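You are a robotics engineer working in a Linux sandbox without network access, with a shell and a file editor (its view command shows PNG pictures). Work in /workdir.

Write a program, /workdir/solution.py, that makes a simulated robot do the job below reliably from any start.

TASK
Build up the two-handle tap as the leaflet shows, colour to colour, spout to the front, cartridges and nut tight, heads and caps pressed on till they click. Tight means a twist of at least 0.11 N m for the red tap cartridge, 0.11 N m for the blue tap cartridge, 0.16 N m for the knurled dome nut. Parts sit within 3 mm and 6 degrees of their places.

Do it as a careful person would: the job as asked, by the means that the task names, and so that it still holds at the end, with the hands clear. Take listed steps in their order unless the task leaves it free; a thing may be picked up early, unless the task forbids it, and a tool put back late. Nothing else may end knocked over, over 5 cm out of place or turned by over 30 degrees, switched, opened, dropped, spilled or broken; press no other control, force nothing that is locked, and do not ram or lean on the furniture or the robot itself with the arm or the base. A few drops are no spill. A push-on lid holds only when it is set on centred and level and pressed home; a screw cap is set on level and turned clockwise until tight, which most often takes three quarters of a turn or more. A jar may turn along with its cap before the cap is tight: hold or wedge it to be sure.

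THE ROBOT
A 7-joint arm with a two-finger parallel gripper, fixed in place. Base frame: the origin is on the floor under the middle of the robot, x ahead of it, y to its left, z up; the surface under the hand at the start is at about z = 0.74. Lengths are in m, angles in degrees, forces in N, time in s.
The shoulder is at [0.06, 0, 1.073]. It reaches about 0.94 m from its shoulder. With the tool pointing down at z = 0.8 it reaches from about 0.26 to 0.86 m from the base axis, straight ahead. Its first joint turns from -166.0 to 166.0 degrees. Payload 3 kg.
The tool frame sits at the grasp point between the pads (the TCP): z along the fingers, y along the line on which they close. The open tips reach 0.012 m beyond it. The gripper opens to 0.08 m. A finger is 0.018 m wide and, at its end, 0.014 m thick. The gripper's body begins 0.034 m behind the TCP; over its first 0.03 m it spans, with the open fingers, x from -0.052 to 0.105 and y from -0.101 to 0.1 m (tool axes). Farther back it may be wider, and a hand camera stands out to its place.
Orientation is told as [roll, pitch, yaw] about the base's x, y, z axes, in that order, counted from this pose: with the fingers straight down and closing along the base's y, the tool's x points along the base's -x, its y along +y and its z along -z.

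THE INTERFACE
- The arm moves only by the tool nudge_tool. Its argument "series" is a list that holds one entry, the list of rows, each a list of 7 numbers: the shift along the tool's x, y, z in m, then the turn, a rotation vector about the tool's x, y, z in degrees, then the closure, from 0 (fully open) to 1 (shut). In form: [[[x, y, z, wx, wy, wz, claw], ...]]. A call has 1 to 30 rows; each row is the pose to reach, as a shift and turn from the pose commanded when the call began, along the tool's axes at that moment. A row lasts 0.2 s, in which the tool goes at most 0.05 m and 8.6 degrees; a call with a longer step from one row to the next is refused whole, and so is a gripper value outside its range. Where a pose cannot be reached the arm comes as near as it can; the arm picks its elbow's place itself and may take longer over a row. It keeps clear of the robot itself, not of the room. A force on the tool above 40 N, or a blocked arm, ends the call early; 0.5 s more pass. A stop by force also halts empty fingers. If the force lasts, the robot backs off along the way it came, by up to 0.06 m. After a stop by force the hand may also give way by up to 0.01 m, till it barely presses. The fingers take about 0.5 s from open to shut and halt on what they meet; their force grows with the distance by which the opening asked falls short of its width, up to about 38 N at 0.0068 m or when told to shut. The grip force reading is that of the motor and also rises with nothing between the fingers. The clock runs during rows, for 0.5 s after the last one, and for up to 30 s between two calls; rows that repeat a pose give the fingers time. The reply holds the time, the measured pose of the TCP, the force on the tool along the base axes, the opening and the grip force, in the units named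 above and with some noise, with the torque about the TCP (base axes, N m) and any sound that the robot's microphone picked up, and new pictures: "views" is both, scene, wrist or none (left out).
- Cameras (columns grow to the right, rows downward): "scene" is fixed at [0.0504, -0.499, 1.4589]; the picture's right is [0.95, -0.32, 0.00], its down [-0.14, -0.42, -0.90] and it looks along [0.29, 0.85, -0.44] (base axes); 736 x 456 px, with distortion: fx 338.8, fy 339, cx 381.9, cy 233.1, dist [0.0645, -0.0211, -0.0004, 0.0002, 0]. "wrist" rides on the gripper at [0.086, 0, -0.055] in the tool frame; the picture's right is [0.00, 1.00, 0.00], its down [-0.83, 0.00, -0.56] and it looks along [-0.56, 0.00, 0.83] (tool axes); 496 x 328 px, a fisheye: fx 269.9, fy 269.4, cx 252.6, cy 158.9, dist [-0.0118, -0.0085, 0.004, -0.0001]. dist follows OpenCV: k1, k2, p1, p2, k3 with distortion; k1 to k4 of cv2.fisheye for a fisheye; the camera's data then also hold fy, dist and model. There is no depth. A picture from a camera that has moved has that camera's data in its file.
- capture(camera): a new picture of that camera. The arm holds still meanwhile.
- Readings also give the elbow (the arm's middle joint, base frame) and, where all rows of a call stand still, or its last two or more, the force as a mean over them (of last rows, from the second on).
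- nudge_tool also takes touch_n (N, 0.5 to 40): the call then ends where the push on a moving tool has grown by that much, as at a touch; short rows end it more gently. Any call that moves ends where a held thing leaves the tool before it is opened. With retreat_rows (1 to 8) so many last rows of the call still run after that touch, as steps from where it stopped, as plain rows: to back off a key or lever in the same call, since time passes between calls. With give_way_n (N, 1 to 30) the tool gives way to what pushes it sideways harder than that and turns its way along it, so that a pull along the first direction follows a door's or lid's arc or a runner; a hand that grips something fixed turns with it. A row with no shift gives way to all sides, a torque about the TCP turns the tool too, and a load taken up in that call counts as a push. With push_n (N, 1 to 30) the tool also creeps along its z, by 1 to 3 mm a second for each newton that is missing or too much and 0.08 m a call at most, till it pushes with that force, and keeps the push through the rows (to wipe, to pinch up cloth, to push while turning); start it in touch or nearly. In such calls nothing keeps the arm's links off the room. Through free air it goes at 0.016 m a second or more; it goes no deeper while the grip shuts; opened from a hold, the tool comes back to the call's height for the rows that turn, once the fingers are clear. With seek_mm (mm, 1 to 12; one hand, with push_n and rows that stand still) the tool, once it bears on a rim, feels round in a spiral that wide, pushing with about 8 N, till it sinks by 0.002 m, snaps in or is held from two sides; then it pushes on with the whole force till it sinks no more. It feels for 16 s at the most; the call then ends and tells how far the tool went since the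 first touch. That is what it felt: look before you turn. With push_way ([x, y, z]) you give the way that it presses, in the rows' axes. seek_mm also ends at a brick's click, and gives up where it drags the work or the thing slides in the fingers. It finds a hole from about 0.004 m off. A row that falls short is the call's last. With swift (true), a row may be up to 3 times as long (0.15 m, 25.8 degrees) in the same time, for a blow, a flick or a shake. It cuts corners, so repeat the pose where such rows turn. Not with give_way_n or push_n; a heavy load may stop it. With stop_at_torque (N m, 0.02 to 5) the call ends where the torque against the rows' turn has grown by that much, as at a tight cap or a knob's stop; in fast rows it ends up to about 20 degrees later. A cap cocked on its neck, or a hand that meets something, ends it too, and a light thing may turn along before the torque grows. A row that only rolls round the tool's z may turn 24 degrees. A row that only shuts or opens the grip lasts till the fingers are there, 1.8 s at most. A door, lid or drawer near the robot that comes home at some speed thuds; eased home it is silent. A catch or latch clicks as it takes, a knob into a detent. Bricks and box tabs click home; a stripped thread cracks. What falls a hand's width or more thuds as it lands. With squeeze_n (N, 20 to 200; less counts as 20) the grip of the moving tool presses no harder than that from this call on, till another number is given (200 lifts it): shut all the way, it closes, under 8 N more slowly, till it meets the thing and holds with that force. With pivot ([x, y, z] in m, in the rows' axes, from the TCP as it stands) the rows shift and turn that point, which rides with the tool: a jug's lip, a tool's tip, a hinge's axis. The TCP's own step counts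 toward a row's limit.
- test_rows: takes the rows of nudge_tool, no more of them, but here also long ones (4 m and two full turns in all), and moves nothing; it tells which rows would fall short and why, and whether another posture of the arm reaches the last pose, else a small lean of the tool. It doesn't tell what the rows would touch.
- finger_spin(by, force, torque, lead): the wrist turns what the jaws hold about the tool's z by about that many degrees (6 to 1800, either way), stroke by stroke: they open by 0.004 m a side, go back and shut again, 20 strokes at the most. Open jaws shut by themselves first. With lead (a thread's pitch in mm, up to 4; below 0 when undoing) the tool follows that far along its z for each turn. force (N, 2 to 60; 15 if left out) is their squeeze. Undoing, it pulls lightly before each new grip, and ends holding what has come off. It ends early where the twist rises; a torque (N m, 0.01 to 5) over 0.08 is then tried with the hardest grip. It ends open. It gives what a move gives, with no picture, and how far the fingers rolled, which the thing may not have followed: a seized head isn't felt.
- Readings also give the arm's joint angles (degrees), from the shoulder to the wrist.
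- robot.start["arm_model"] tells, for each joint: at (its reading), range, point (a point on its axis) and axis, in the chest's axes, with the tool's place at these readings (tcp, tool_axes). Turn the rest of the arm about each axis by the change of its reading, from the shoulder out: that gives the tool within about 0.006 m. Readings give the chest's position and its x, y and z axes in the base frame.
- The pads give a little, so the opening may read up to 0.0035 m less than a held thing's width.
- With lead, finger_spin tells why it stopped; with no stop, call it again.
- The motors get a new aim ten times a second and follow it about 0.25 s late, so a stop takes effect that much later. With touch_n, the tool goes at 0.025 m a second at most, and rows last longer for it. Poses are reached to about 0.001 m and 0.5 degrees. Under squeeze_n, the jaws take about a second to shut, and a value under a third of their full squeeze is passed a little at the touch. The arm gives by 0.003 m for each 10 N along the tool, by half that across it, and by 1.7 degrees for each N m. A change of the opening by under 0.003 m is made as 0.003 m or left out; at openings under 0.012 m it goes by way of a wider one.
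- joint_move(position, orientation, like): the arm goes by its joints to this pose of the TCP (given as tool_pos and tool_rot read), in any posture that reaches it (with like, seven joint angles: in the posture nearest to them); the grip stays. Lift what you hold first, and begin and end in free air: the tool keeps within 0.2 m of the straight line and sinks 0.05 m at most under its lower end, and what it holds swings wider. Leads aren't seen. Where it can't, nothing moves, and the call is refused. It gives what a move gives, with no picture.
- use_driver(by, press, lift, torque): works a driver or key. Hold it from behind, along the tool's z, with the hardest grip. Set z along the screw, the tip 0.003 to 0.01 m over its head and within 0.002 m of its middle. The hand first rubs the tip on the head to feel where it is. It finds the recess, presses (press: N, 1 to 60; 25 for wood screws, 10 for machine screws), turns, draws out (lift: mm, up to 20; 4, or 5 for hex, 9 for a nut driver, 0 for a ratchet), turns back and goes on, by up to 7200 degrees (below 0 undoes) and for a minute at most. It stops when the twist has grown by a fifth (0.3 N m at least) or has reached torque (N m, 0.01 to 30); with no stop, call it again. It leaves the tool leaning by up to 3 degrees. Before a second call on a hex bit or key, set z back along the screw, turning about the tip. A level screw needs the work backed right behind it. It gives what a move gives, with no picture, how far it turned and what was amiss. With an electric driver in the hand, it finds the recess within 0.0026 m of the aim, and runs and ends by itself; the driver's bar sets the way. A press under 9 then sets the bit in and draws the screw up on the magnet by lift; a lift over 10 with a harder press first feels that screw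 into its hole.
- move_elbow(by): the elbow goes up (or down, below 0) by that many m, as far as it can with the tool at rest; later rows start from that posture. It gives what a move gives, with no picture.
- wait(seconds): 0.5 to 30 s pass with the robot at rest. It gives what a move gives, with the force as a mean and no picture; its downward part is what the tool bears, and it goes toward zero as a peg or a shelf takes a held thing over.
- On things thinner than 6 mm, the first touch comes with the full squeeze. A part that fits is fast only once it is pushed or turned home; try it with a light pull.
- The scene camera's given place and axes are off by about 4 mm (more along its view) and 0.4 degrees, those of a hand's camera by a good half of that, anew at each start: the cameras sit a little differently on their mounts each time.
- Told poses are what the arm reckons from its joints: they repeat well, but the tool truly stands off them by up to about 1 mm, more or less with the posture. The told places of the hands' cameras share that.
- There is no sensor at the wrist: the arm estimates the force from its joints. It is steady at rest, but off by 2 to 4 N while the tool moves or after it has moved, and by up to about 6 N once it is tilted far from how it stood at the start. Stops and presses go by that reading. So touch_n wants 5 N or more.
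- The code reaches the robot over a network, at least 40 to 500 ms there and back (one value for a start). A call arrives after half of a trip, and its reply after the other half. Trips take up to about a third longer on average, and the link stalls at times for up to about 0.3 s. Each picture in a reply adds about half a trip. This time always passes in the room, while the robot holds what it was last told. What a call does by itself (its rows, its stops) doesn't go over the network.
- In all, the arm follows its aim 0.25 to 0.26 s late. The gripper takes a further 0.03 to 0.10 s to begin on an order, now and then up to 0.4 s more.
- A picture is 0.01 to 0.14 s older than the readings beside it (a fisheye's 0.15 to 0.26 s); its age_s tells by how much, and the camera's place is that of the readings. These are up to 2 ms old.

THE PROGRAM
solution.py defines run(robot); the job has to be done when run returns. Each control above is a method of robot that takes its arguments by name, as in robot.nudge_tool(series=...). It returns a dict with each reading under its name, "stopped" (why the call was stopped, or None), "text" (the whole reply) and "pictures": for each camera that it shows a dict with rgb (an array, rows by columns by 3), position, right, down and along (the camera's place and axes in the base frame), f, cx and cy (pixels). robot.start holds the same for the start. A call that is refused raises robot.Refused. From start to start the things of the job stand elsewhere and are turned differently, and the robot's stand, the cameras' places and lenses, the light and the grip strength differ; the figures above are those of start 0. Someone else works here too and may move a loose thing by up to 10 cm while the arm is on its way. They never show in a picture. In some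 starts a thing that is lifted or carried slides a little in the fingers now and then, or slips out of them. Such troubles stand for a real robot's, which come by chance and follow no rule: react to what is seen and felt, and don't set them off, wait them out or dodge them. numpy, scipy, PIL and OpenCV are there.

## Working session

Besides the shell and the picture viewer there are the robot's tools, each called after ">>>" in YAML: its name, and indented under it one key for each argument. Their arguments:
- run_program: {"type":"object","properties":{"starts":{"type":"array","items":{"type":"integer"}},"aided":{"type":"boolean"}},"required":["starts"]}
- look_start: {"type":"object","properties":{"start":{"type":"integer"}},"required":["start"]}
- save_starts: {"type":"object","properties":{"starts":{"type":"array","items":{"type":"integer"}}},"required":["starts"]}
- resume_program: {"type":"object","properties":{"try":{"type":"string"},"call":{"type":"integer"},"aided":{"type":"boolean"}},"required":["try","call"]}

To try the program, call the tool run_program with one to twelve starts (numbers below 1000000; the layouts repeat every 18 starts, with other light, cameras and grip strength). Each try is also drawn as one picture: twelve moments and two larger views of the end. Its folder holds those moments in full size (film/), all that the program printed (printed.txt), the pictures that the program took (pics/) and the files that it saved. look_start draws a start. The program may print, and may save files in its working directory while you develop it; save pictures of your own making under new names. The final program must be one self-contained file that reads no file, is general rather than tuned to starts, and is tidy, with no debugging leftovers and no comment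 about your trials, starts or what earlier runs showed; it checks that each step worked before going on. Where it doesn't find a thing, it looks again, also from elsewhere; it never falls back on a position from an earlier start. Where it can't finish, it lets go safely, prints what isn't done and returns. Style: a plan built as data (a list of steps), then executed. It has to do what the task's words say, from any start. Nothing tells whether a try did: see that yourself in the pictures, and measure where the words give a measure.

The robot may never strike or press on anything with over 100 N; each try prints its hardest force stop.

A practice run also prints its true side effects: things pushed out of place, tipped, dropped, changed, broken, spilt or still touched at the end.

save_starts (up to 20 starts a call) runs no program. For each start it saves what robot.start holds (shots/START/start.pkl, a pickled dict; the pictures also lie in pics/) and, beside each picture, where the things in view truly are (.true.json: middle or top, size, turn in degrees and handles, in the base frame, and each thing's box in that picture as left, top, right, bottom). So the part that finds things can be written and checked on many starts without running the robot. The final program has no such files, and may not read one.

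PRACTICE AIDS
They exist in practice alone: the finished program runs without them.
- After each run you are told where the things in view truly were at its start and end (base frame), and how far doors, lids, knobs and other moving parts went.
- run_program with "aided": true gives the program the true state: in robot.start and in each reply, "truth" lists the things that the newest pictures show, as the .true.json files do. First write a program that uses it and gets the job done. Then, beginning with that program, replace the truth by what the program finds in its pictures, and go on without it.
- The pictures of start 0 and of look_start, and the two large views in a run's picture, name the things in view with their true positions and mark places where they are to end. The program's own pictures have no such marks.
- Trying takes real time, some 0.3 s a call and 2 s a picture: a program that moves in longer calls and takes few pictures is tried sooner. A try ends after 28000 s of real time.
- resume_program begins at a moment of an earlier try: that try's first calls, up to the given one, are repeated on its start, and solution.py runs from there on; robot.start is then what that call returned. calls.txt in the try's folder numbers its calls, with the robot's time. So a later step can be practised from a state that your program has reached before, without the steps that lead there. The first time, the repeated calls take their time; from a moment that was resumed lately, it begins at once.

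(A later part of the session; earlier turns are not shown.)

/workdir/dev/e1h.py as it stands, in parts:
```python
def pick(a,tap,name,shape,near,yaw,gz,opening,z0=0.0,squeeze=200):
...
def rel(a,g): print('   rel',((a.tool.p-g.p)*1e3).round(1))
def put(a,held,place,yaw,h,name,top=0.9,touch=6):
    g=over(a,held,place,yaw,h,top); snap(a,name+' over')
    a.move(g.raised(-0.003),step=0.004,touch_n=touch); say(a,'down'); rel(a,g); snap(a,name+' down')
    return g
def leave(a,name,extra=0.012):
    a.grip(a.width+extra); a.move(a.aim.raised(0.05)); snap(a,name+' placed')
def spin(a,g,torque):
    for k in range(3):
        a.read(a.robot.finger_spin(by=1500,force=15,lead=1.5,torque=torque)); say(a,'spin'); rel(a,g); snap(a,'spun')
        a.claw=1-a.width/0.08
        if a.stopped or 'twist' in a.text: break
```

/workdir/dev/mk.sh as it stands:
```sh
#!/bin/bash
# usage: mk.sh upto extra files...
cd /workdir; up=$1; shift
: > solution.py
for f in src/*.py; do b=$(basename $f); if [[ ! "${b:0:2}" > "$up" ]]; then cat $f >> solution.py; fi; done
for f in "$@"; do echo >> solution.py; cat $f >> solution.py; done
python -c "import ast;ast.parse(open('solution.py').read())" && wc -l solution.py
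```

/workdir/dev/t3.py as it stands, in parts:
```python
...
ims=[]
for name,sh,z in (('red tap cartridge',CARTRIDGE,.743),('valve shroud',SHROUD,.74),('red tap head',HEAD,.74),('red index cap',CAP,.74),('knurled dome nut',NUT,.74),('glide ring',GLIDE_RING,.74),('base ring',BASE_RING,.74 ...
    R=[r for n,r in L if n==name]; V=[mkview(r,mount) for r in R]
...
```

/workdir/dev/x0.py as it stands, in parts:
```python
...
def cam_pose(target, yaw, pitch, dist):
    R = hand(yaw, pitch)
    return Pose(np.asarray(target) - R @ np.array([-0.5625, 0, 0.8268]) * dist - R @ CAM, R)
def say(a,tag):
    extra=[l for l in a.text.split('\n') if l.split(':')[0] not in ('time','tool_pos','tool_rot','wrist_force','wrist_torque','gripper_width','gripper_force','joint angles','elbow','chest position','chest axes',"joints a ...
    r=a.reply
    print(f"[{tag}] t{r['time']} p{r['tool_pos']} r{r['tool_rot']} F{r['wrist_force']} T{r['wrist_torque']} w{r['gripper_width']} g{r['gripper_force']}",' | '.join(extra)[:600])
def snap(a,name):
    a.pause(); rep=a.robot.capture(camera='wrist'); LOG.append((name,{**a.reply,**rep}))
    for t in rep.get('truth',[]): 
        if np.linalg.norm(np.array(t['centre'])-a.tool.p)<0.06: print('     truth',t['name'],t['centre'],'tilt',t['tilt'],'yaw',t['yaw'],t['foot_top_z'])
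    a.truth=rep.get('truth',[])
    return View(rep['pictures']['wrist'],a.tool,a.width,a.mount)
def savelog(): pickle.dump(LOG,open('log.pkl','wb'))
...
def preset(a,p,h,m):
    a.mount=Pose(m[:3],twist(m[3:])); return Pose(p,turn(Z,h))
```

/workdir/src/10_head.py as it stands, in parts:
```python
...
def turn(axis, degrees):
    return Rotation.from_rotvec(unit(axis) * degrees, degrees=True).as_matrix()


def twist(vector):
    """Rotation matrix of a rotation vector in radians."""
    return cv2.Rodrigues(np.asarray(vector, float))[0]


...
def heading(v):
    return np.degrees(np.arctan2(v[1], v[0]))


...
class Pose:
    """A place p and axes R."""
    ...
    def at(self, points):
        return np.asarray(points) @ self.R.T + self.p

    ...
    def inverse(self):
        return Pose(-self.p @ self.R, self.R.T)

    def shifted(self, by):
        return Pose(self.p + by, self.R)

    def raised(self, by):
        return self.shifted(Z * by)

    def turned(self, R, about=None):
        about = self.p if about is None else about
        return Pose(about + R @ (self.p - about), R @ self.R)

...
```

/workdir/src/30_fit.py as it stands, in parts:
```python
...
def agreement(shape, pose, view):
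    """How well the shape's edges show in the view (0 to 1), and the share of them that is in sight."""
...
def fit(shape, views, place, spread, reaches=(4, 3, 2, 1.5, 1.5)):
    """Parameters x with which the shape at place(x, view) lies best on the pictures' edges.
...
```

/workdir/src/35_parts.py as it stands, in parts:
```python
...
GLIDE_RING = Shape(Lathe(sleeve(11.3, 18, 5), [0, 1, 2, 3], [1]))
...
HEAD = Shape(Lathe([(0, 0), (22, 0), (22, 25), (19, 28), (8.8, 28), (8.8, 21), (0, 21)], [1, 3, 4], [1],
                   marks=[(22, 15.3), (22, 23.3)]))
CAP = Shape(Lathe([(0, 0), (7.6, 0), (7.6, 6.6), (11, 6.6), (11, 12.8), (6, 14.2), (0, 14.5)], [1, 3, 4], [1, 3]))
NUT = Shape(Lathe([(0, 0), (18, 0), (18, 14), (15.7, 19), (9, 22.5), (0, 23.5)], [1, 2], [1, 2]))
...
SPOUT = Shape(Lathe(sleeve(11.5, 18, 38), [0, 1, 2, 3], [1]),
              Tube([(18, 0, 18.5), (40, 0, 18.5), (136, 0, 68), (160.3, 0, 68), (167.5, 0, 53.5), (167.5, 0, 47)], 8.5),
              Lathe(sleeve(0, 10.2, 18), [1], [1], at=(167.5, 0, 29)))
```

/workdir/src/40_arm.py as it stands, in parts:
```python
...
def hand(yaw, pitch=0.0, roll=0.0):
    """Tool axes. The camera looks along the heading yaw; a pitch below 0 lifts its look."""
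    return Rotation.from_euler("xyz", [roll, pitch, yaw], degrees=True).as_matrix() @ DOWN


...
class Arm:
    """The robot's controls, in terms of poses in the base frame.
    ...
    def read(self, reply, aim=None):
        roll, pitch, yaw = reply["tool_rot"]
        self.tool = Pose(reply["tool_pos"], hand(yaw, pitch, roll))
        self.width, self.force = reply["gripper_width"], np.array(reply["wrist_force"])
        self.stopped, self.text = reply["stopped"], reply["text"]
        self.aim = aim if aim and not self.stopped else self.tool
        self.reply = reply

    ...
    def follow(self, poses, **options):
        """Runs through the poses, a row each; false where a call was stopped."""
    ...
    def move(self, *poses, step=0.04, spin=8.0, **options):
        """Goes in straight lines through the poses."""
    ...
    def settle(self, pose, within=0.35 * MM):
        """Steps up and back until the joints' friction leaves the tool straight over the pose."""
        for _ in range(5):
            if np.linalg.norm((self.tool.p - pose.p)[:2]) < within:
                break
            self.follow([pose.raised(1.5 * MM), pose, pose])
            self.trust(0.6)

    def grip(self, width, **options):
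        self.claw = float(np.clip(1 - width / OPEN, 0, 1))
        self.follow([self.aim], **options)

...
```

```bash
cd /workdir; cat runs/010_start9/printed.txt | cut -c1-260; tail -3 runs/010_start9/calls.txt | cut -c1-200
```

```text
== base ring seen at [0.1166 0.6606 0.739 ] [0.115, 0.661, 0.744]
[at grasp] t15.9 p[0.1174, 0.6608, 0.7532] r[-0.2, 0.0, 89.8] F[-0.6, -1.1, 1.2] T[0.13, -0.25, 0.02] w0.0651 g0.0 
[gripped] t17.8 p[0.1168, 0.661, 0.7536] r[-0.4, -0.1, 89.8] F[-0.3, -0.5, 2.6] T[0.08, -0.25, -0.07] w0.0488 g30.4 mean force: [-0.59, -0.95, 1.98]
[lifted] t19.4 p[0.1163, 0.6602, 0.8226] r[-0.2, 0.0, 89.8] F[-0.9, -0.4, 0.2] T[0.08, -0.18, -0.17] w0.0488 g29.8 
     truth base ring [0.115, 0.66, 0.813] tilt 0 yaw 121.0 [0.809, 0.817]
  in hand [0.0004 0.0003 0.0145] [ 0.79 -0.68 -0.76] (0.4741661846637726, 0.813953488372093)
[over] t28.4 p[0.3114, 0.5745, 0.8178] r[-0.2, 0.0, 44.6] F[-2.2, -0.6, 1.2] T[0.14, -0.37, 0.02] w0.0488 g30.0 
   rel [-0.   0.  20.2]
     truth base ring [0.31, 0.575, 0.808] tilt 0 yaw 76.0 [0.804, 0.813]
[down] t32.6 p[0.3114, 0.5745, 0.7976] r[-0.3, 0.0, 44.6] F[-2.1, -1.2, 2.2] T[0.09, -0.42, 0.0] w0.0488 g30.0 stopped in row 6: the force on the tool changed by as much as was asked; the commanded pose now lies on the row's line, as far along as the tool got
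   rel [-0.  0.  0.]
     truth base ring [0.311, 0.575, 0.788] tilt 0 yaw 76.0 [0.784, 0.792]
     truth base ring [0.311, 0.575, 0.788] tilt 0 yaw 76.0 [0.784, 0.792]
== base ring seen at [0.0761 0.5079 0.739 ] [0.075, 0.508, 0.744]
[at grasp] t56.5 p[0.0757, 0.5084, 0.7527] r[0.3, 0.1, -179.9] F[-1.1, 0.7, 1.3] T[0.09, -0.31, 0.03] w0.0647 g0.0 
[gripped] t58.2 p[0.0761, 0.5084, 0.7529] r[-0.1, 0.4, 179.6] F[-0.6, 0.4, 1.1] T[0.11, -0.27, -0.08] w0.0491 g29.8 mean force: [-0.65, 0.39, 1.29]
[lifted] t59.9 p[0.0759, 0.5069, 0.8233] r[0.0, 0.4, 179.6] F[0.0, 0.5, 1.3] T[0.06, -0.02, -0.1] w0.0491 g30.0 
     truth base ring [0.075, 0.508, 0.814] tilt 0 yaw -150.0 [0.81, 0.818]
  in hand [-0.0001  0.0005  0.0138] [ 0.51 -0.53 -0.69] (0.6024917364120483, 0.8148148148148148)
[over] t72.8 p[0.4912, 0.5731, 0.8169] r[-0.1, -0.1, 134.9] F[-0.6, -0.1, 0.8] T[0.1, -0.21, -0.05] w0.0491 g30.0 
   rel [ 0.1 -0.3 20. ]
     truth base ring [0.49, 0.575, 0.808] tilt 1 yaw 166.0 [0.804, 0.812]
[down] t77.0 p[0.4911, 0.5742, 0.7968] r[-0.1, -0.1, 134.9] F[-1.1, -1.1, 1.4] T[0.22, -0.27, -0.08] w0.0491 g29.5 stopped in row 6: the force on the tool changed by as much as was asked; the commanded pose now lies on the row's line, as far along as the tool 
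   rel [-0.   0.8 -0.1]
     truth base ring [0.49, 0.575, 0.788] tilt 0 yaw 166.0 [0.784, 0.792]
     truth base ring [0.49, 0.574, 0.788] tilt 0 yaw 165.0 [0.784, 0.792]
== red tap cartridge seen at [0.2167 0.5709 0.742 ] [0.215, 0.571, 0.77]
[at grasp] t97.6 p[0.2168, 0.5711, 0.7727] r[0.0, -0.2, 134.8] F[-0.8, 0.3, 0.8] T[0.0, -0.16, 0.1] w0.0402 g0.0 
[gripped] t98.8 p[0.2169, 0.5712, 0.7729] r[-0.1, -0.2, 134.9] F[-0.7, 0.5, 0.8] T[0.0, -0.17, 0.1] w0.0203 g30.0 mean force: [-0.72, 0.41, 0.77]
[lifted] t100.5 p[0.2169, 0.5708, 0.8428] r[0.0, -0.2, 134.8] F[-0.9, 0.0, 2.2] T[0.03, -0.23, -0.11] w0.0203 g29.9 
     truth red tap cartridge [0.216, 0.572, 0.84] tilt 0 yaw 1.0 [0.813, 0.867]
  in hand [0.0002 0.0004 0.0308] [-2.43 -0.32  0.55] (0.5752381086349487, 0.7218934911242604)
[over] t109.1 p[0.3114, 0.5746, 0.8358] r[0.0, -0.1, 44.9] F[-1.8, -0.4, -0.6] T[0.14, -0.28, -0.15] w0.0203 g30.0 
   rel [ 0.2  0.3 19.9]
     truth base ring [0.311, 0.575, 0.788] tilt 0 yaw 76.0 [0.784, 0.792]
     truth red tap cartridge [0.311, 0.575, 0.833] tilt 0 yaw -89.0 [0.806, 0.86]
[down] t112.9 p[0.311, 0.5745, 0.821] r[0.0, -0.1, 44.9] F[-2.2, 1.7, -5.0] T[0.11, -0.31, -0.06] w0.0183 g29.8 stopped in row 5: the force on the tool changed by as much as was asked; the commanded pose now lies on the row's line, as far along as the tool got
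   rel [-0.2  0.2  5.1]
     truth base ring [0.311, 0.575, 0.788] tilt 0 yaw 76.0 [0.784, 0.792]
     truth red tap cartridge [0.31, 0.575, 0.82] tilt 0 yaw -104.0 [0.793, 0.847]
[spin] t174.1 p[0.3109, 0.5745, 0.8189] r[-0.7, 0.4, -66.4] F[-1.1, 0.3, 1.6] T[0.13, -0.29, 0.0] w0.0296 g0.0 mean force: [-0.98, 0.36, 1.63] | fingers rolled: 1010.0 | strokes: 7
   rel [-0.3  0.2  3. ]
     truth base ring [0.311, 0.575, 0.788] tilt 0 yaw 76.0 [0.784, 0.792]
     truth red tap cartridge [0.31, 0.575, 0.814] tilt 0 yaw -36.0 [0.786, 0.841]
[spin] t199.3 p[0.3109, 0.5743, 0.8184] r[0.0, 0.6, 10.9] F[-1.1, 0.7, 0.8] T[-0.02, -0.33, -0.02] w0.0296 g0.0 mean force: [-1.03, 0.69, 0.77] | fingers rolled: 135.0 | strokes: 3 | stopped: the twist at the wrist rose to the torque asked for
   rel [-0.3 -0.   2.5]
     truth base ring [0.311, 0.575, 0.788] tilt 0 yaw 76.0 [0.784, 0.792]
     truth red tap cartridge [0.31, 0.575, 0.813] tilt 0 yaw 161.0 [0.786, 0.84]
[spin] t212.1 p[0.3109, 0.5743, 0.8184] r[0.0, 0.6, 7.3] F[-1.9, 0.1, 2.6] T[-0.11, -0.32, -0.08] w0.0296 g0.1 mean force: [-1.82, 0.2, 2.65] | fingers rolled: 2.0 | strokes: 2 | stopped: the twist at the wrist rose to the torque asked for
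   rel [-0.3 -0.   2.5]
     truth base ring [0.311, 0.575, 0.788] tilt 0 yaw 76.0 [0.784, 0.792]
     truth red tap cartridge [0.31, 0.575, 0.813] tilt 0 yaw 157.0 [0.786, 0.84]
     truth red tap cartridge [0.31, 0.575, 0.813] tilt 0 yaw 157.0 [0.786, 0.84]
== blue tap cartridge seen at [0.1567 0.5684 0.742 ] [0.155, 0.569, 0.77]
[at grasp] t234.4 p[0.1569, 0.5683, 0.7726] r[0.1, 0.0, 134.7] F[-0.4, -0.4, 3.3] T[-0.02, -0.19, 0.06] w0.0402 g0.1 
[gripped] t235.7 p[0.1569, 0.5683, 0.7729] r[0.0, 0.0, 134.7] F[-0.6, -0.4, 3.1] T[-0.03, -0.21, 0.05] w0.0203 g29.9 mean force: [-0.6, -0.4, 3.1]
[lifted] t237.3 p[0.1567, 0.5681, 0.8439] r[0.1, 0.0, 134.7] F[-0.2, -0.7, -0.3] T[-0.02, -0.24, -0.06] w0.0203 g29.7 
     truth blue tap cartridge [0.155, 0.569, 0.841] tilt 0 yaw 2.0 [0.814, 0.868]
  in hand [-0.0002  0.0001  0.0309] [-2.15 -0.14  0.82] (0.6452619433403015, 0.7218934911242604)
[over] t245.2 p[0.4914, 0.5734, 0.836] r[-0.2, 0.0, 134.9] F[-1.5, -1.3, 1.6] T[0.2, -0.3, -0.1] w0.0203 g30.0 
   rel [ 0.1  0.1 20.1]
     truth base ring [0.49, 0.574, 0.788] tilt 0 yaw 165.0 [0.784, 0.792]
     truth blue tap cartridge [0.49, 0.575, 0.833] tilt 0 yaw 2.0 [0.806, 0.861]
[down] t249.3 p[0.4909, 0.5738, 0.8211] r[-0.2, -0.1, 134.9] F[-1.4, -0.6, 1.3] T[0.07, -0.26, 0.04] w0.0203 g30.1 stopped in row 6: the force on the tool changed by as much as was asked; the commanded pose now lies on the row's line, as far along as the tool 
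   rel [-0.4  0.5  5.2]
     truth base ring [0.49, 0.574, 0.788] tilt 0 yaw 165.0 [0.784, 0.792]
     truth blue tap cartridge [0.49, 0.575, 0.818] tilt 0 yaw 0.0 [0.791, 0.845]
[spin] t317.5 p[0.4908, 0.5741, 0.8167] r[0.0, -0.1, 23.2] F[-1.0, -0.2, 1.9] T[0.08, -0.27, 0.02] w0.0328 g0.2 mean force: [-0.91, -0.19, 1.9] | fingers rolled: 1052.0 | strokes: 8 | stopped: the twist at the wrist rose to the torque asked for
   rel [-0.5  0.8  0.8]
     truth base ring [0.49, 0.574, 0.788] tilt 0 yaw 165.0 [0.784, 0.792]
     truth blue tap cartridge [0.49, 0.575, 0.813] tilt 0 yaw 2.0 [0.786, 0.84]
[spin] t330.2 p[0.4906, 0.5741, 0.8166] r[-0.1, -0.1, 23.6] F[-1.6, -2.0, 1.8] T[0.22, -0.39, -0.07] w0.0316 g0.1 mean force: [-1.61, -1.93, 1.91] | fingers rolled: 0.0 | strokes: 2 | stopped: the twist at the wrist rose to the torque asked for
   rel [-0.7  0.8  0.7]
     truth base ring [0.49, 0.574, 0.788] tilt 0 yaw 165.0 [0.784, 0.792]
     truth blue tap cartridge [0.49, 0.575, 0.813] tilt 0 yaw 2.0 [0.786, 0.84]
[spin] t342.9 p[0.4904, 0.574, 0.8166] r[-0.1, -0.1, 23.4] F[-1.0, -1.4, 1.2] T[0.22, -0.21, 0.09] w0.0316 g0.2 mean force: [-1.07, -1.37, 1.2] | fingers rolled: 0.0 | strokes: 2 | stopped: the twist at the wrist rose to the torque asked for
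   rel [-0.9  0.7  0.7]
     truth base ring [0.49, 0.574, 0.788] tilt 0 yaw 165.0 [0.784, 0.792]
     truth blue tap cartridge [0.49, 0.575, 0.813] tilt 0 yaw 2.0 [0.786, 0.84]
     truth blue tap cartridge [0.49, 0.575, 0.813] tilt 0 yaw 2.0 [0.786, 0.84]
== valve shroud seen at [0.1042 0.399  0.7391] [0.104, 0.4, 0.756]
[at grasp] t373.1 p[0.1043, 0.3989, 0.7618] r[0.0, 0.1, -179.8] F[-0.3, -0.3, 1.8] T[0.11, -0.16, -0.09] w0.055 g0.1 
[gripped] t374.8 p[0.1044, 0.3988, 0.7617] r[0.0, 0.1, -179.8] F[-0.4, -0.2, 1.7] T[0.1, -0.16, -0.09] w0.0394 g29.7 mean force: [-0.38, -0.27, 1.78]
[lifted] t376.5 p[0.1045, 0.3989, 0.8322] r[0.0, 0.0, -179.8] F[-1.1, 0.5, 2.1] T[0.1, -0.27, -0.05] w0.0394 g30.5 
     truth valve shroud [0.104, 0.4, 0.826] tilt 0 yaw -104.0 [0.81, 0.842]
  in hand [-0.0003 -0.0002  0.0226] [ 0.49  0.12 -0.4 ] (0.5712336897850037, 0.8108108108108109)
[over] t384.5 p[0.311, 0.5742, 0.8656] r[-0.1, 0.2, 44.4] F[-1.3, -0.9, 2.1] T[0.2, -0.28, -0.07] w0.0394 g29.8 
   rel [ 0.1  0.2 51.9]
     truth valve shroud [0.31, 0.575, 0.86] tilt 0 yaw 120.0 [0.844, 0.876]
     truth red tap cartridge [0.31, 0.575, 0.813] tilt 0 yaw 157.0 [0.786, 0.84]
[down] t390.2 p[0.3108, 0.5741, 0.8139] r[-0.1, -0.1, 44.7] F[-1.0, -0.9, 2.6] T[0.2, -0.15, -0.04] w0.0394 g30.0 stopped in row 14: the force on the tool changed by as much as was asked; the commanded pose now lies on the row's line, as far along as the tool 
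   rel [-0.1  0.1  0.2]
     truth base ring [0.311, 0.575, 0.788] tilt 0 yaw 76.0 [0.784, 0.792]
     truth valve shroud [0.31, 0.575, 0.808] tilt 0 yaw 120.0 [0.792, 0.824]
     truth red tap cartridge [0.31, 0.575, 0.813] tilt 0 yaw 157.0 [0.786, 0.84]
     truth valve shroud [0.31, 0.575, 0.808] tilt 0 yaw 120.0 [0.792, 0.824]
     truth red tap cartridge [0.31, 0.575, 0.813] tilt 0 yaw 157.0 [0.786, 0.84]
== valve shroud seen at [0.1929 0.4772 0.7391] [0.192, 0.478, 0.756]
[at grasp] t417.8 p[0.193, 0.4771, 0.762] r[0.0, 0.1, 89.7] F[-1.0, 0.0, 1.4] T[0.06, -0.24, -0.17] w0.055 g0.0 
[gripped] t419.5 p[0.1929, 0.4771, 0.7618] r[-0.1, 0.1, 89.7] F[-1.2, -0.1, 1.4] T[0.15, -0.25, -0.13] w0.0394 g29.9 mean force: [-1.17, -0.08, 1.5]
[lifted] t421.2 p[0.1931, 0.4769, 0.832] r[0.0, 0.1, 89.7] F[0.0, 1.1, -0.3] T[-0.01, -0.11, -0.11] w0.0394 g30.1 
     truth valve shroud [0.193, 0.477, 0.826] tilt 0 yaw -11.0 [0.81, 0.842]
  in hand [-0.0001  0.      0.0227] [ 0.09 -0.71 -0.35] (0.43053963780403137, 0.8175675675675675)
[over] t434.6 p[0.4916, 0.5731, 0.8659] r[-0.2, 0.0, 134.8] F[-1.7, 0.6, 1.7] T[0.03, -0.3, -0.11] w0.0394 g30.8 
   rel [ 0.4 -0.3 52.1]
     truth valve shroud [0.491, 0.574, 0.86] tilt 0 yaw 33.0 [0.844, 0.876]
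     truth blue tap cartridge [0.49, 0.575, 0.813] tilt 0 yaw 2.0 [0.786, 0.84]
[down] t440.2 p[0.4916, 0.5741, 0.8136] r[-0.3, 0.0, 134.8] F[-1.1, 0.0, 5.5] T[0.07, -0.24, 0.0] w0.0394 g29.6 
   rel [ 0.4  0.7 -0.2]
     truth base ring [0.49, 0.574, 0.788] tilt 0 yaw 165.0 [0.784, 0.792]
     truth valve shroud [0.491, 0.575, 0.808] tilt 0 yaw 31.0 [0.792, 0.824]
     truth blue tap cartridge [0.49, 0.575, 0.813] tilt 0 yaw 2.0 [0.786, 0.84]
     truth valve shroud [0.491, 0.575, 0.808] tilt 0 yaw 31.0 [0.792, 0.824]
     truth blue tap cartridge [0.49, 0.575, 0.813] tilt 0 yaw 2.0 [0.786, 0.84]
== glide ring seen at [0.4149 0.4375 0.7391] [0.414, 0.439, 0.742]
[at grasp] t461.1 p[0.4145, 0.4378, 0.7522] r[0.1, 0.1, 89.5] F[-1.7, 0.5, 1.3] T[0.12, -0.35, 0.07] w0.0499 g0.2 
[gripped] t462.4 p[0.4145, 0.4376, 0.7531] r[0.1, 0.1, 89.6] F[-1.7, 0.2, 1.8] T[0.13, -0.4, 0.03] w0.0343 g30.3 mean force: [-1.76, 0.21, 1.82]
[lifted] t464.0 p[0.4147, 0.4374, 0.8223] r[0.1, 0.1, 89.5] F[-0.5, 0.6, 1.9] T[0.11, -0.17, -0.18] w0.0343 g30.1 
     truth glide ring [0.414, 0.439, 0.812] tilt 0 yaw 171.0 [0.809, 0.814]
  in hand [ 0.0001 -0.0004  0.014 ] [-0.67 -0.26 -0.1 ] (0.5064268112182617, 0.7677419354838709)
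[over] t470.2 p[0.4011, 0.5737, 0.8628] r[0.2, 0.0, 150.0] F[-0.4, 0.3, 1.3] T[0.01, -0.2, -0.06] w0.0343 g30.3 
   rel [ 0.1 -0.1 43.7]
     truth glide ring [0.4, 0.575, 0.852] tilt 0 yaw -129.0 [0.85, 0.855]
[down] t475.4 p[0.4009, 0.5736, 0.8167] r[0.3, 0.0, 150.0] F[-2.1, -0.2, 2.0] T[0.06, -0.31, 0.02] w0.0343 g30.2 
   rel [-0.1 -0.2 -2.4]
     truth glide ring [0.4, 0.575, 0.806] tilt 0 yaw -129.0 [0.804, 0.809]
208 479.8 s nudge_tool
209 481.1 s wait
210 481.4 s capture
```

```bash
cd /workdir; cat > dev/e4.py <<'EOF'
def press(a,g,force,name):
    for f in force:
        a.follow([a.aim]*8,push_n=f); say(a,f'push {f}'); rel(a,g); a.aim=a.tool
        if 'click' in a.text: break
    snap(a,name+' pressed')
def run(robot):
    a=Arm(robot); a.claw=1-a.width/0.08
    T={'glide ring':[0.516, 0.404],'knurled dome nut':[0.48, 0.464],'red tap head':[0.356, 0.363],'blue tap head':[0.279, 0.392],'red index cap':[0.298, 0.468],'blue index cap':[0.352, 0.458]}
    tap=preset(a,[0.40109, 0.57382, 0.73905], -0.2304,[-0.00101, -0.00083, -0.00432, -0.00447, 0.00071, 0.00539]); ty=heading(tap.R[:,1])
    try:
        d=turn(Z,-100)@X; p=Pose(np.array([0.667,0.501,0.753])-0.08*d,turn(Z,-100)); mid=p.at([0.07,0,0.03]); V=[]
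        a.move(Pose([*a.tool.p[:2],0.92],a.tool.R)); a.grip(0.08)
        for yaw,pitch,dist in ((20,0,0.24),(-10,-10,0.22),(60,10,0.22)):
            a.move(cam_pose(mid,yaw,pitch,dist)); V.append(snap(a,'spout'))
        pl=lambda x,v: p.turned(twist(x[3:]),mid).shifted(x[:3])
        p=pl(fit(SPOUT,V,pl,[.005]*3+[.1]*3,(8,6,4,3,2,2)),0); print('spout',p.p.round(4),p.R.round(3).tolist(),[agreement(SPOUT,p,v) for v in V])
        g=p@Pose([0,0,0.029],hand(180))
        a.move(g.raised(0.08)); a.grip(0.055); a.move(g.raised(0.025)); a.settle(g.raised(0.025)); a.move(g,step=0.004,touch_n=8); say(a,'at grasp')
        a.grip(0); say(a,'gripped'); held=a.tool.inverse()@p; snap(a,'spout gripped')
        a.move(g.raised(0.07),step=0.01); say(a,'lifted'); v=snap(a,'spout held')
        h=a.tool@held; pl=lambda x,v: h.turned(twist(a.tool.R@x[3:]),a.tool.p).shifted(a.tool.R@x[:3])
        x=fit(SPOUT,[v],pl,[.001,.0005,.001,.01,.1,.02],(8,6,4,3,2,2)); print('in hand',(x[:3]*1e3).round(1),np.degrees(x[3:]).round(1),agreement(SPOUT,pl(x,0),v))
        g=tap@Pose([0,0,0.049],turn(Z,-90))@held.inverse()
        a.move(Pose([*a.tool.p[:2],0.92],a.tool.R),Pose([*g.p[:2],0.92],g.R),step=0.02); a.move(g.raised(0.062)); a.settle(g.raised(0.062)); say(a,'over'); snap(a,'spout over')
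        a.move(g.raised(-0.003),step=0.004,touch_n=10); say(a,'down'); rel(a,g); snap(a,'spout down'); 
        if a.tool.p[2]>g.p[2]+0.003: press(a,g,(10,20),'spout')
        leave(a,'spout')
        held=pick(a,tap,'glide ring',GLIDE_RING,T['glide ring'],ty,0.0135,0.05)
        g=put(a,held,tap.at([0,0,0.087]),ty+60,0.024,'glide',top=0.92); leave(a,'glide')
        held=pick(a,tap,'knurled dome nut',NUT,T['knurled dome nut'],ty,0.0145,0.05)
        g=put(a,held,tap.at([0,0,0.092]),ty+60,0.02,'nut',top=0.92); spin(a,g,0.22); leave(a,'nut',0.004)
        for n,u,dy in (('red',-0.09,-60),('blue',0.09,60)):
            held=pick(a,tap,n+' tap head',HEAD,T[n+' tap head'],ty,0.019,0.06)
            g=put(a,held,tap.at([u,0,0.084]),ty+dy,0.02,'head',top=0.92); press(a,g,(10,15,20,25,30),'head'); leave(a,'head')
        for n,u,dy in (('red',-0.09,-60),('blue',0.09,60)):
            held=pick(a,tap,n+' index cap',CAP,T[n+' index cap'],ty,0.0185,0.04)
            g=put(a,held,tap.at([u,0,0.105]),ty+dy,0.015,'cap',top=0.92); press(a,g,(10,15,20,25,30),'cap'); leave(a,'cap')
    finally:
        savelog()
EOF
python - <<'EOF'
s=open('/workdir/dev/e1h.py').read()
s=s.replace("say(a,'spin'); rel(a,g); snap(a,'spun')","say(a,'spin'); rel(a,g); done='twist' in a.text; print('   keys',[(k,v) for k,v in a.reply.items() if k not in ('text','truth')]); snap(a,'spun')").replace("if a.stopped or 'twist' in a.text: break","if done: break").replace("0.89","0.92")
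open('/workdir/dev/e1h.py','w').write(s)
EOF
dev/mk.sh 40 dev/x0.py dev/e1h.py dev/e4.py
```

```text
627 solution.py
```

>>> resume_program:
  try: "runs/010_start9"
  call: 209
  aided: true

```text
start 9: the program crashed; ended at 503 s after 15 calls; force stops 0; side effects: none; picture: runs/011_start9/film.png
truly, at the start (base frame, m): base ring middle [0.115, 0.661, 0.744], turned 121.0 degrees; valve shroud middle [0.104, 0.4, 0.756], turned -104.0 degrees; base ring middle [0.075, 0.508, 0.744], turned -149.0 degrees; valve shroud middle [0.192, 0.478, 0.756], turned -11.0 degrees; glide ring middle [0.414, 0.439, 0.742], turned 171.0 degrees; glide ring middle [0.516, 0.404, 0.742], turned 10.0 degrees; swivel spout middle [0.666, 0.502, 0.794], turned -10.0 degrees; red tap cartridge middle [0.215, 0.571, 0.77], turned 2.0 degrees; red tap head middle [0.356, 0.363, 0.754], turned 15.0 degrees; red index cap middle [0.298, 0.468, 0.747], turned 130.0 degrees; blue tap cartridge middle [0.155, 0.569, 0.77], turned 2.0 degrees; blue tap head middle [0.279, 0.392, 0.754], turned 11.0 degrees; blue index cap middle [0.352, 0.458, 0.747], turned -14.0 degrees; knurled dome nut middle [0.48, 0.464, 0.752], turned -96.0 degrees
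truly, at the end (base frame, m): base ring middle [0.311, 0.575, 0.788], turned 76.0 degrees; valve shroud middle [0.31, 0.575, 0.808], turned 120.0 degrees; base ring middle [0.49, 0.574, 0.788], turned 165.0 degrees; valve shroud middle [0.491, 0.575, 0.808], turned 31.0 degrees; glide ring middle [0.4, 0.575, 0.786], turned -129.0 degrees; glide ring middle [0.516, 0.404, 0.742], turned 10.0 degrees; swivel spout middle [0.666, 0.502, 0.794], turned -10.0 degrees; red tap cartridge middle [0.31, 0.575, 0.813], turned 157.0 degrees; red tap head middle [0.356, 0.363, 0.754], turned 15.0 degrees; red index cap middle [0.298, 0.468, 0.747], turned 130.0 degrees; blue tap cartridge middle [0.49, 0.575, 0.813], turned 2.0 degrees; blue tap head middle [0.279, 0.392, 0.754], turned 11.0 degrees; blue index cap middle [0.352, 0.458, 0.747], turned -14.0 degrees; knurled dome nut middle [0.48, 0.464, 0.752], turned -96.0 degrees; spout rest middle [0.666, 0.506, 0.763], turned -10.0 degrees; tap leaflet middle [0.394, 0.742, 0.873], turned -2.0 degrees
spout [0.6823 0.5795 0.7537] [[-0.175, 0.984, -0.02], [-0.985, -0.175, 0.006], [0.003, 0.021, 1.0]] [(0.5312418341636658, 1.0), (0.46721333265304565, 1.0), (0.5245268940925598, 1.0)]
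Traceback (most recent call last):
  File "solution.py", line 606, in run
    a.move(g.raised(0.08)); a.grip(0.055); a.move(g.raised(0.025)); a.settle(g.raised(0.025)); a.move(g,step=0.004,touch_n=8); say(a,'at grasp')
                                                                    ~~~~~~~~^^^^^^^^^^^^^^^^^
  File "solution.py", line 501, in settle
    self.follow([pose.raised(1.5 * MM), pose, pose])
    ~~~~~~~~~~~^^^^^^^^^^^^^^^^^^^^^^^^^^^^^^^^^^^^^
  File "solution.py", line 477, in follow
    self.read(self.robot.nudge_tool(series=[self.rows(part)], **options), part[-1])
              ~~~~~~~~~~~~~~~~~~~~~^^^^^^^^^^^^^^^^^^^^^^^^^^^^^^^^^^^^^
Refused: row 1 steps farther than a row can; nothing moved
```

```bash
cd /workdir; tail -8 runs/011_start9/calls.txt; ls runs/011_start9 runs/011_start9/film; cat runs/011_start9/printed.txt | head
```

```text
216 493.2 s wait
217 493.6 s capture
218 496.7 s nudge_tool
219 498.0 s wait
220 498.3 s capture
221 499.7 s nudge_tool
222 500.9 s nudge_tool
223 502.1 s nudge_tool
runs/011_start9:
calls.txt
film
film.png
log.pkl
pics
printed.txt
solution.py

runs/011_start9/film:
00_0s.png
01_18s.png
02_36s.png
03_55s.png
04_73s.png
05_92s.png
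06_174s.png
07_225s.png
08_318s.png
09_383s.png
10_450s.png
11_503s.png
spout [0.6823 0.5795 0.7537] [[-0.175, 0.984, -0.02], [-0.985, -0.175, 0.006], [0.003, 0.021, 1.0]] [(0.5312418341636658, 1.0), (0.46721333265304565, 1.0), (0.5245268940925598, 1.0)]
Traceback (most recent call last):
  File "solution.py", line 606, in run
    a.move(g.raised(0.08)); a.grip(0.055); a.move(g.raised(0.025)); a.settle(g.raised(0.025)); a.move(g,step=0.004,touch_n=8); say(a,'at grasp')
                                                                    ~~~~~~~~^^^^^^^^^^^^^^^^^
  File "solution.py", line 501, in settle
```

View /workdir/runs/011_start9/film.png

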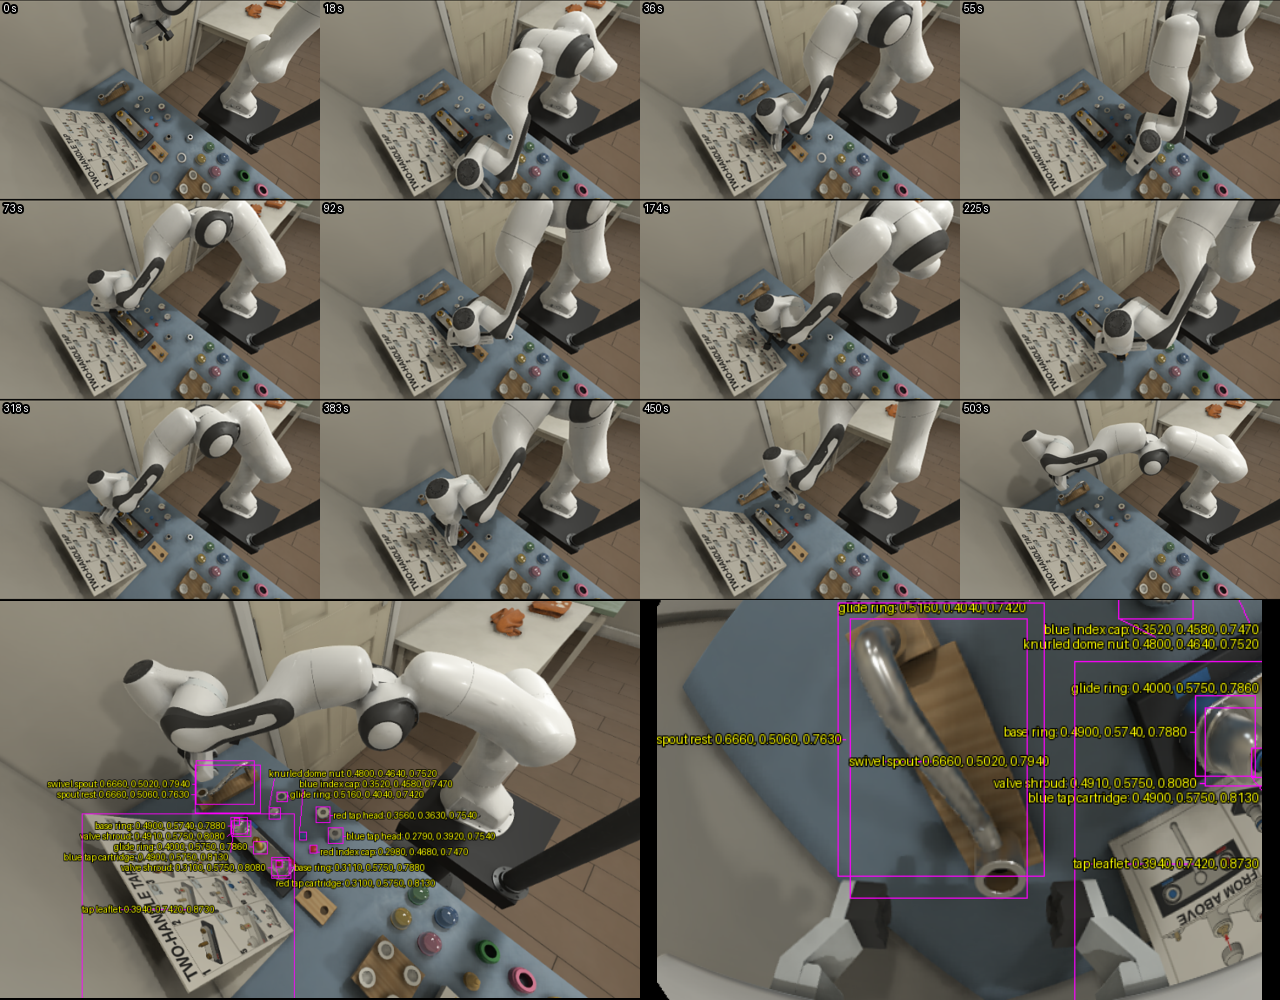

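```bash
cd /workdir; python - <<'EOF'
s=open('/workdir/dev/e4.py').read()
s=s.replace("g=p@Pose([0,0,0.029],hand(180))","g=p@Pose([0.085,0,0.044],hand(0))")
s=s.replace("a.grip(0.055); a.move(g.raised(0.025))","say(a,'above'); a.grip(0.04); a.move(g.raised(0.025))")
s=s.replace("g=tap@Pose([0,0,0.049],turn(Z,-90))@held.inverse()","held=a.tool.inverse()@pl(x,0); g=tap@Pose([0,0,0.049],turn(Z,-90))@held.inverse()")
s=s.replace("        if a.tool.p[2]>g.p[2]+0.003: press(a,g,(10,20),'spout')\n","")
s=s.replace("[.001,.0005,.001,.01,.1,.02]","[.001,.0005,.001,.05,.05,.02]")
open('/workdir/dev/e4.py','w').write(s)
EOF
dev/mk.sh 40 dev/x0.py dev/e1h.py dev/e4.py
```

```text
626 solution.py
```

>>> resume_program:
  try: "runs/010_start9"
  call: 209
  aided: true

```text
start 9: the program crashed; ended at 598 s after 74 calls; force stops 0; side effects: tp spout is still touched; picture: runs/012_start9/film.png
truly, at the start (base frame, m): base ring middle [0.115, 0.661, 0.744], turned 121.0 degrees; valve shroud middle [0.104, 0.4, 0.756], turned -104.0 degrees; base ring middle [0.075, 0.508, 0.744], turned -149.0 degrees; valve shroud middle [0.192, 0.478, 0.756], turned -11.0 degrees; glide ring middle [0.414, 0.439, 0.742], turned 171.0 degrees; glide ring middle [0.516, 0.404, 0.742], turned 10.0 degrees; swivel spout middle [0.666, 0.502, 0.794], turned -10.0 degrees; red tap cartridge middle [0.215, 0.571, 0.77], turned 2.0 degrees; red tap head middle [0.356, 0.363, 0.754], turned 15.0 degrees; red index cap middle [0.298, 0.468, 0.747], turned 130.0 degrees; blue tap cartridge middle [0.155, 0.569, 0.77], turned 2.0 degrees; blue tap head middle [0.279, 0.392, 0.754], turned 11.0 degrees; blue index cap middle [0.352, 0.458, 0.747], turned -14.0 degrees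; knurled dome nut middle [0.48, 0.464, 0.752], turned -96.0 degrees
truly, at the end (base frame, m): base ring middle [0.311, 0.575, 0.788], turned 76.0 degrees; valve shroud middle [0.31, 0.575, 0.808], turned 120.0 degrees; base ring middle [0.49, 0.574, 0.788], turned 165.0 degrees; valve shroud middle [0.491, 0.575, 0.808], turned 31.0 degrees; glide ring middle [0.4, 0.576, 0.787], turned -129.0 degrees; glide ring middle [0.4, 0.575, 0.832], turned 70.0 degrees; swivel spout middle [0.4, 0.494, 0.827], turned 0.0 degrees; red tap cartridge middle [0.31, 0.575, 0.813], turned 157.0 degrees; red tap head middle [0.356, 0.363, 0.754], turned 15.0 degrees; red index cap middle [0.298, 0.468, 0.747], turned 130.0 degrees; blue tap cartridge middle [0.49, 0.575, 0.813], turned 2.0 degrees; blue tap head middle [0.279, 0.392, 0.754], turned 11.0 degrees; blue index cap middle [0.352, 0.458, 0.747], turned -14.0 degrees; knurled dome nut middle [0.48, 0.464, 0.752], turned -96.0 degrees; spout rest middle [0.667, 0.506, 0.763], turned -10.0 degrees; tap leaflet middle [0.394, 0.742, 0.873], turned -2.0 degrees
] r[0.0, 0.1, 89.9] F[-0.1, 1.7, 0.3] T[0.02, -0.15, 0.12] w0.0499 g0.0 
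[gripped] t562.1 p[0.5171, 0.4022, 0.7528] r[0.0, 0.1, 89.9] F[-0.1, 1.8, 0.4] T[0.03, -0.16, 0.12] w0.0343 g30.0 mean force: [-0.17, 1.68, 0.31]
[lifted] t563.8 p[0.517, 0.4026, 0.8224] r[0.0, 0.1, 89.9] F[-0.8, 0.8, 1.4] T[-0.05, -0.32, -0.08] w0.0343 g29.6 
     truth glide ring [0.516, 0.404, 0.812] tilt 0 yaw 10.0 [0.81, 0.815]
  in hand [-0.0005  0.0004  0.0137] [-0.78 -0.78 -0.11] (0.45508694648742676, 0.7612903225806451)
[over] t576.2 p[0.4014, 0.5734, 0.8634] r[0.2, 0.0, 150.0] F[-1.6, 0.4, 2.9] T[0.09, -0.31, -0.12] w0.0343 g29.1 
   rel [-0.1 -0.2 23.6]
     truth glide ring [0.4, 0.575, 0.853] tilt 0 yaw 70.0 [0.851, 0.856]
[down] t580.6 p[0.4015, 0.5742, 0.8427] r[-0.5, 0.1, 149.4] F[-2.0, -1.0, 4.2] T[0.14, -0.31, -0.05] w0.0343 g30.6 stopped in row 7: the force on the tool changed by as much as was asked; the commanded pose now lies on the row's line, as far along as the tool got
   rel [-0.   0.6  2.9]
     truth glide ring [0.4, 0.575, 0.787] tilt 0 yaw -129.0 [0.784, 0.789]
     truth glide ring [0.4, 0.575, 0.832] tilt 1 yaw 70.0 [0.83, 0.835]
== knurled dome nut seen at [0.4818 0.4656 0.739 ] [0.48, 0.464, 0.752]
Traceback (most recent call last):
  File "solution.py", line 617, in run
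    held=pick(a,tap,'knurled dome nut',NUT,T['knurled dome nut'],ty,0.0145,0.05)
  File "solution.py", line 562, in pick
    a.move(g.raised(0.06)); a.grip(opening); a.move(g.raised(0.012),touch_n=10); a.settle(g.raised(0.012)); a.move(g,step=0.004,touch_n=8); say(a,'at grasp')
                                                                                 ~~~~~~~~^^^^^^^^^^^^^^^^^
  File "solution.py", line 501, in settle
    self.follow([pose.raised(1.5 * MM), pose, pose])
    ~~~~~~~~~~~^^^^^^^^^^^^^^^^^^^^^^^^^^^^^^^^^^^^^
  File "solution.py", line 477, in follow
    self.read(self.robot.nudge_tool(series=[self.rows(part)], **options), part[-1])
              ~~~~~~~~~~~~~~~~~~~~~^^^^^^^^^^^^^^^^^^^^^^^^^^^^^^^^^^^^^
Refused: row 1 steps farther than a row can; nothing moved
```

```bash
cd /workdir; cat runs/012_start9/printed.txt | cut -c1-420 | grep -v "truth base\|truth valve\|cartridge \["
```

```text
spout [0.682  0.5792 0.754 ] [[-0.17, 0.985, -0.026], [-0.985, -0.17, 0.003], [-0.001, 0.026, 1.0]] [(0.5219235420227051, 1.0), (0.47772377729415894, 1.0), (0.5497506856918335, 1.0)]
[above] t505.3 p[0.6632, 0.4947, 0.8766] r[2.7, 0.4, -103.5] F[-2.3, -0.1, 1.8] T[-0.02, -0.41, 0.01] w0.08 g0.1 
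[at grasp] t517.3 p[0.6666, 0.4955, 0.798] r[1.1, 0.1, -99.8] F[-0.2, 0.6, 1.3] T[0.06, -0.12, 0.04] w0.0402 g0.1 
[gripped] t518.6 p[0.6665, 0.4955, 0.798] r[1.1, 0.1, -99.8] F[-0.8, 0.7, 1.4] T[0.08, -0.21, 0.03] w0.0168 g30.5 mean force: [-0.54, 0.65, 1.38]
     truth swivel spout [0.667, 0.502, 0.794] tilt 0 yaw -10.0 [0.754, 0.834]
     truth spout rest [0.667, 0.506, 0.763] tilt 0 yaw -10.0 [0.74, 0.786]
[lifted] t523.0 p[0.6661, 0.4952, 0.8678] r[1.1, 0.0, -99.8] F[-0.9, 0.4, -0.8] T[0.07, -0.18, -0.01] w0.0168 g30.1 
     truth swivel spout [0.667, 0.502, 0.864] tilt 0 yaw -10.0 [0.823, 0.904]
in hand [ 0.8  0.8 -1.3] [ 1.8 -0.5  0.5] (0.5427342057228088, 0.5571428571428572)
[over] t530.7 p[0.4003, 0.488, 0.8922] r[1.5, 0.6, -89.7] F[-1.2, 0.2, 0.4] T[0.04, -0.33, 0.09] w0.0168 g30.0 
     truth swivel spout [0.4, 0.494, 0.888] tilt 1 yaw 0.0 [0.847, 0.929]
[down] t537.1 p[0.4006, 0.4881, 0.8313] r[1.5, 0.9, -89.6] F[-0.7, 1.1, 1.8] T[-0.21, -0.26, 0.01] w0.0168 g29.5 stopped in row 17: the force on the tool changed by as much as was asked; the commanded pose now lies on the row's line, as far along as the tool got
   rel [0.5 0.1 0.4]
     truth swivel spout [0.4, 0.494, 0.827] tilt 2 yaw 0.0 [0.784, 0.87]
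     truth swivel spout [0.4, 0.494, 0.827] tilt 2 yaw 0.0 [0.784, 0.87]
== glide ring seen at [0.5167 0.4027 0.7391] [0.516, 0.404, 0.742]
[at grasp] t560.4 p[0.517, 0.4023, 0.7526] r[0.0, 0.1, 89.9] F[-0.1, 1.7, 0.3] T[0.02, -0.15, 0.12] w0.0499 g0.0 
[gripped] t562.1 p[0.5171, 0.4022, 0.7528] r[0.0, 0.1, 89.9] F[-0.1, 1.8, 0.4] T[0.03, -0.16, 0.12] w0.0343 g30.0 mean force: [-0.17, 1.68, 0.31]
[lifted] t563.8 p[0.517, 0.4026, 0.8224] r[0.0, 0.1, 89.9] F[-0.8, 0.8, 1.4] T[-0.05, -0.32, -0.08] w0.0343 g29.6 
     truth glide ring [0.516, 0.404, 0.812] tilt 0 yaw 10.0 [0.81, 0.815]
  in hand [-0.0005  0.0004  0.0137] [-0.78 -0.78 -0.11] (0.45508694648742676, 0.7612903225806451)
[over] t576.2 p[0.4014, 0.5734, 0.8634] r[0.2, 0.0, 150.0] F[-1.6, 0.4, 2.9] T[0.09, -0.31, -0.12] w0.0343 g29.1 
   rel [-0.1 -0.2 23.6]
     truth glide ring [0.4, 0.575, 0.853] tilt 0 yaw 70.0 [0.851, 0.856]
[down] t580.6 p[0.4015, 0.5742, 0.8427] r[-0.5, 0.1, 149.4] F[-2.0, -1.0, 4.2] T[0.14, -0.31, -0.05] w0.0343 g30.6 stopped in row 7: the force on the tool changed by as much as was asked; the commanded pose now lies on the row's line, as far along as the tool got
   rel [-0.   0.6  2.9]
     truth glide ring [0.4, 0.575, 0.787] tilt 0 yaw -129.0 [0.784, 0.789]
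     truth glide ring [0.4, 0.575, 0.832] tilt 1 yaw 70.0 [0.83, 0.835]
== knurled dome nut seen at [0.4818 0.4656 0.739 ] [0.48, 0.464, 0.752]
Traceback (most recent call last):
  File "solution.py", line 617, in run
    held=pick(a,tap,'knurled dome nut',NUT,T['knurled dome nut'],ty,0.0145,0.05)
  File "solution.py", line 562, in pick
    a.move(g.raised(0.06)); a.grip(opening); a.move(g.raised(0.012),touch_n=10); a.settle(g.raised(0.012)); a.move(g,step=0.004,touch_n=8); say(a,'at grasp')
                                                                                 ~~~~~~~~^^^^^^^^^^^^^^^^^
  File "solution.py", line 501, in settle
    self.follow([pose.raised(1.5 * MM), pose, pose])
    ~~~~~~~~~~~^^^^^^^^^^^^^^^^^^^^^^^^^^^^^^^^^^^^^
  File "solution.py", line 477, in follow
    self.read(self.robot.nudge_tool(series=[self.rows(part)], **options), part[-1])
              ~~~~~~~~~~~~~~~~~~~~~^^^^^^^^^^^^^^^^^^^^^^^^^^^^^^^^^^^^^
Refused: row 1 steps farther than a row can; nothing moved
```

```bash
cd /workdir; grep -n capture runs/012_start9/calls.txt | tail -4; python - <<'EOF'
s=open('/workdir/dev/e4.py').read()
i=s.index("        d=turn(Z,-100)"); j=s.index("        held=pick(a,tap,'knurled")
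s=s[:i]+s[j:]
s=s.replace("T['knurled dome nut'],ty,","T['knurled dome nut'],180,").replace("(('red',-0.09,-60),('blue',0.09,60)):\n            held=pick(a,tap,n+' tap head',HEAD,T[n+' tap head'],ty","(('blue',0.09,90),):\n            held=pick(a,tap,n+' tap head',HEAD,T[n+' tap head'],0").replace("(('red',-0.09,-60),('blue',0.09,60)):\n            held=pick(a,tap,n+' index cap',CAP,T[n+' index cap'],ty","(('red',0.09,90),):\n            held=pick(a,tap,n+' index cap',CAP,T[n+' index cap'],0")
s=s.replace("tap.at([0,0,0.092])","tap.at([0,0,0.094])")
open('/workdir/dev/e5.py','w').write(s)
EOF
dev/mk.sh 40 dev/x0.py dev/e1h.py dev/e5.py; tail -12 runs/012_start9/calls.txt
```

```text
267:267 578.0 s capture
270:270 582.3 s capture
274:274 586.7 s capture
279:279 593.8 s capture
608 solution.py
271 583.7 s nudge_tool
272 585.0 s nudge_tool
273 586.4 s wait
274 586.7 s capture
275 589.7 s nudge_tool
276 590.9 s nudge_tool
277 592.1 s nudge_tool
278 593.5 s wait
279 593.8 s capture
280 595.2 s nudge_tool
281 596.4 s nudge_tool
282 597.9 s nudge_tool
```

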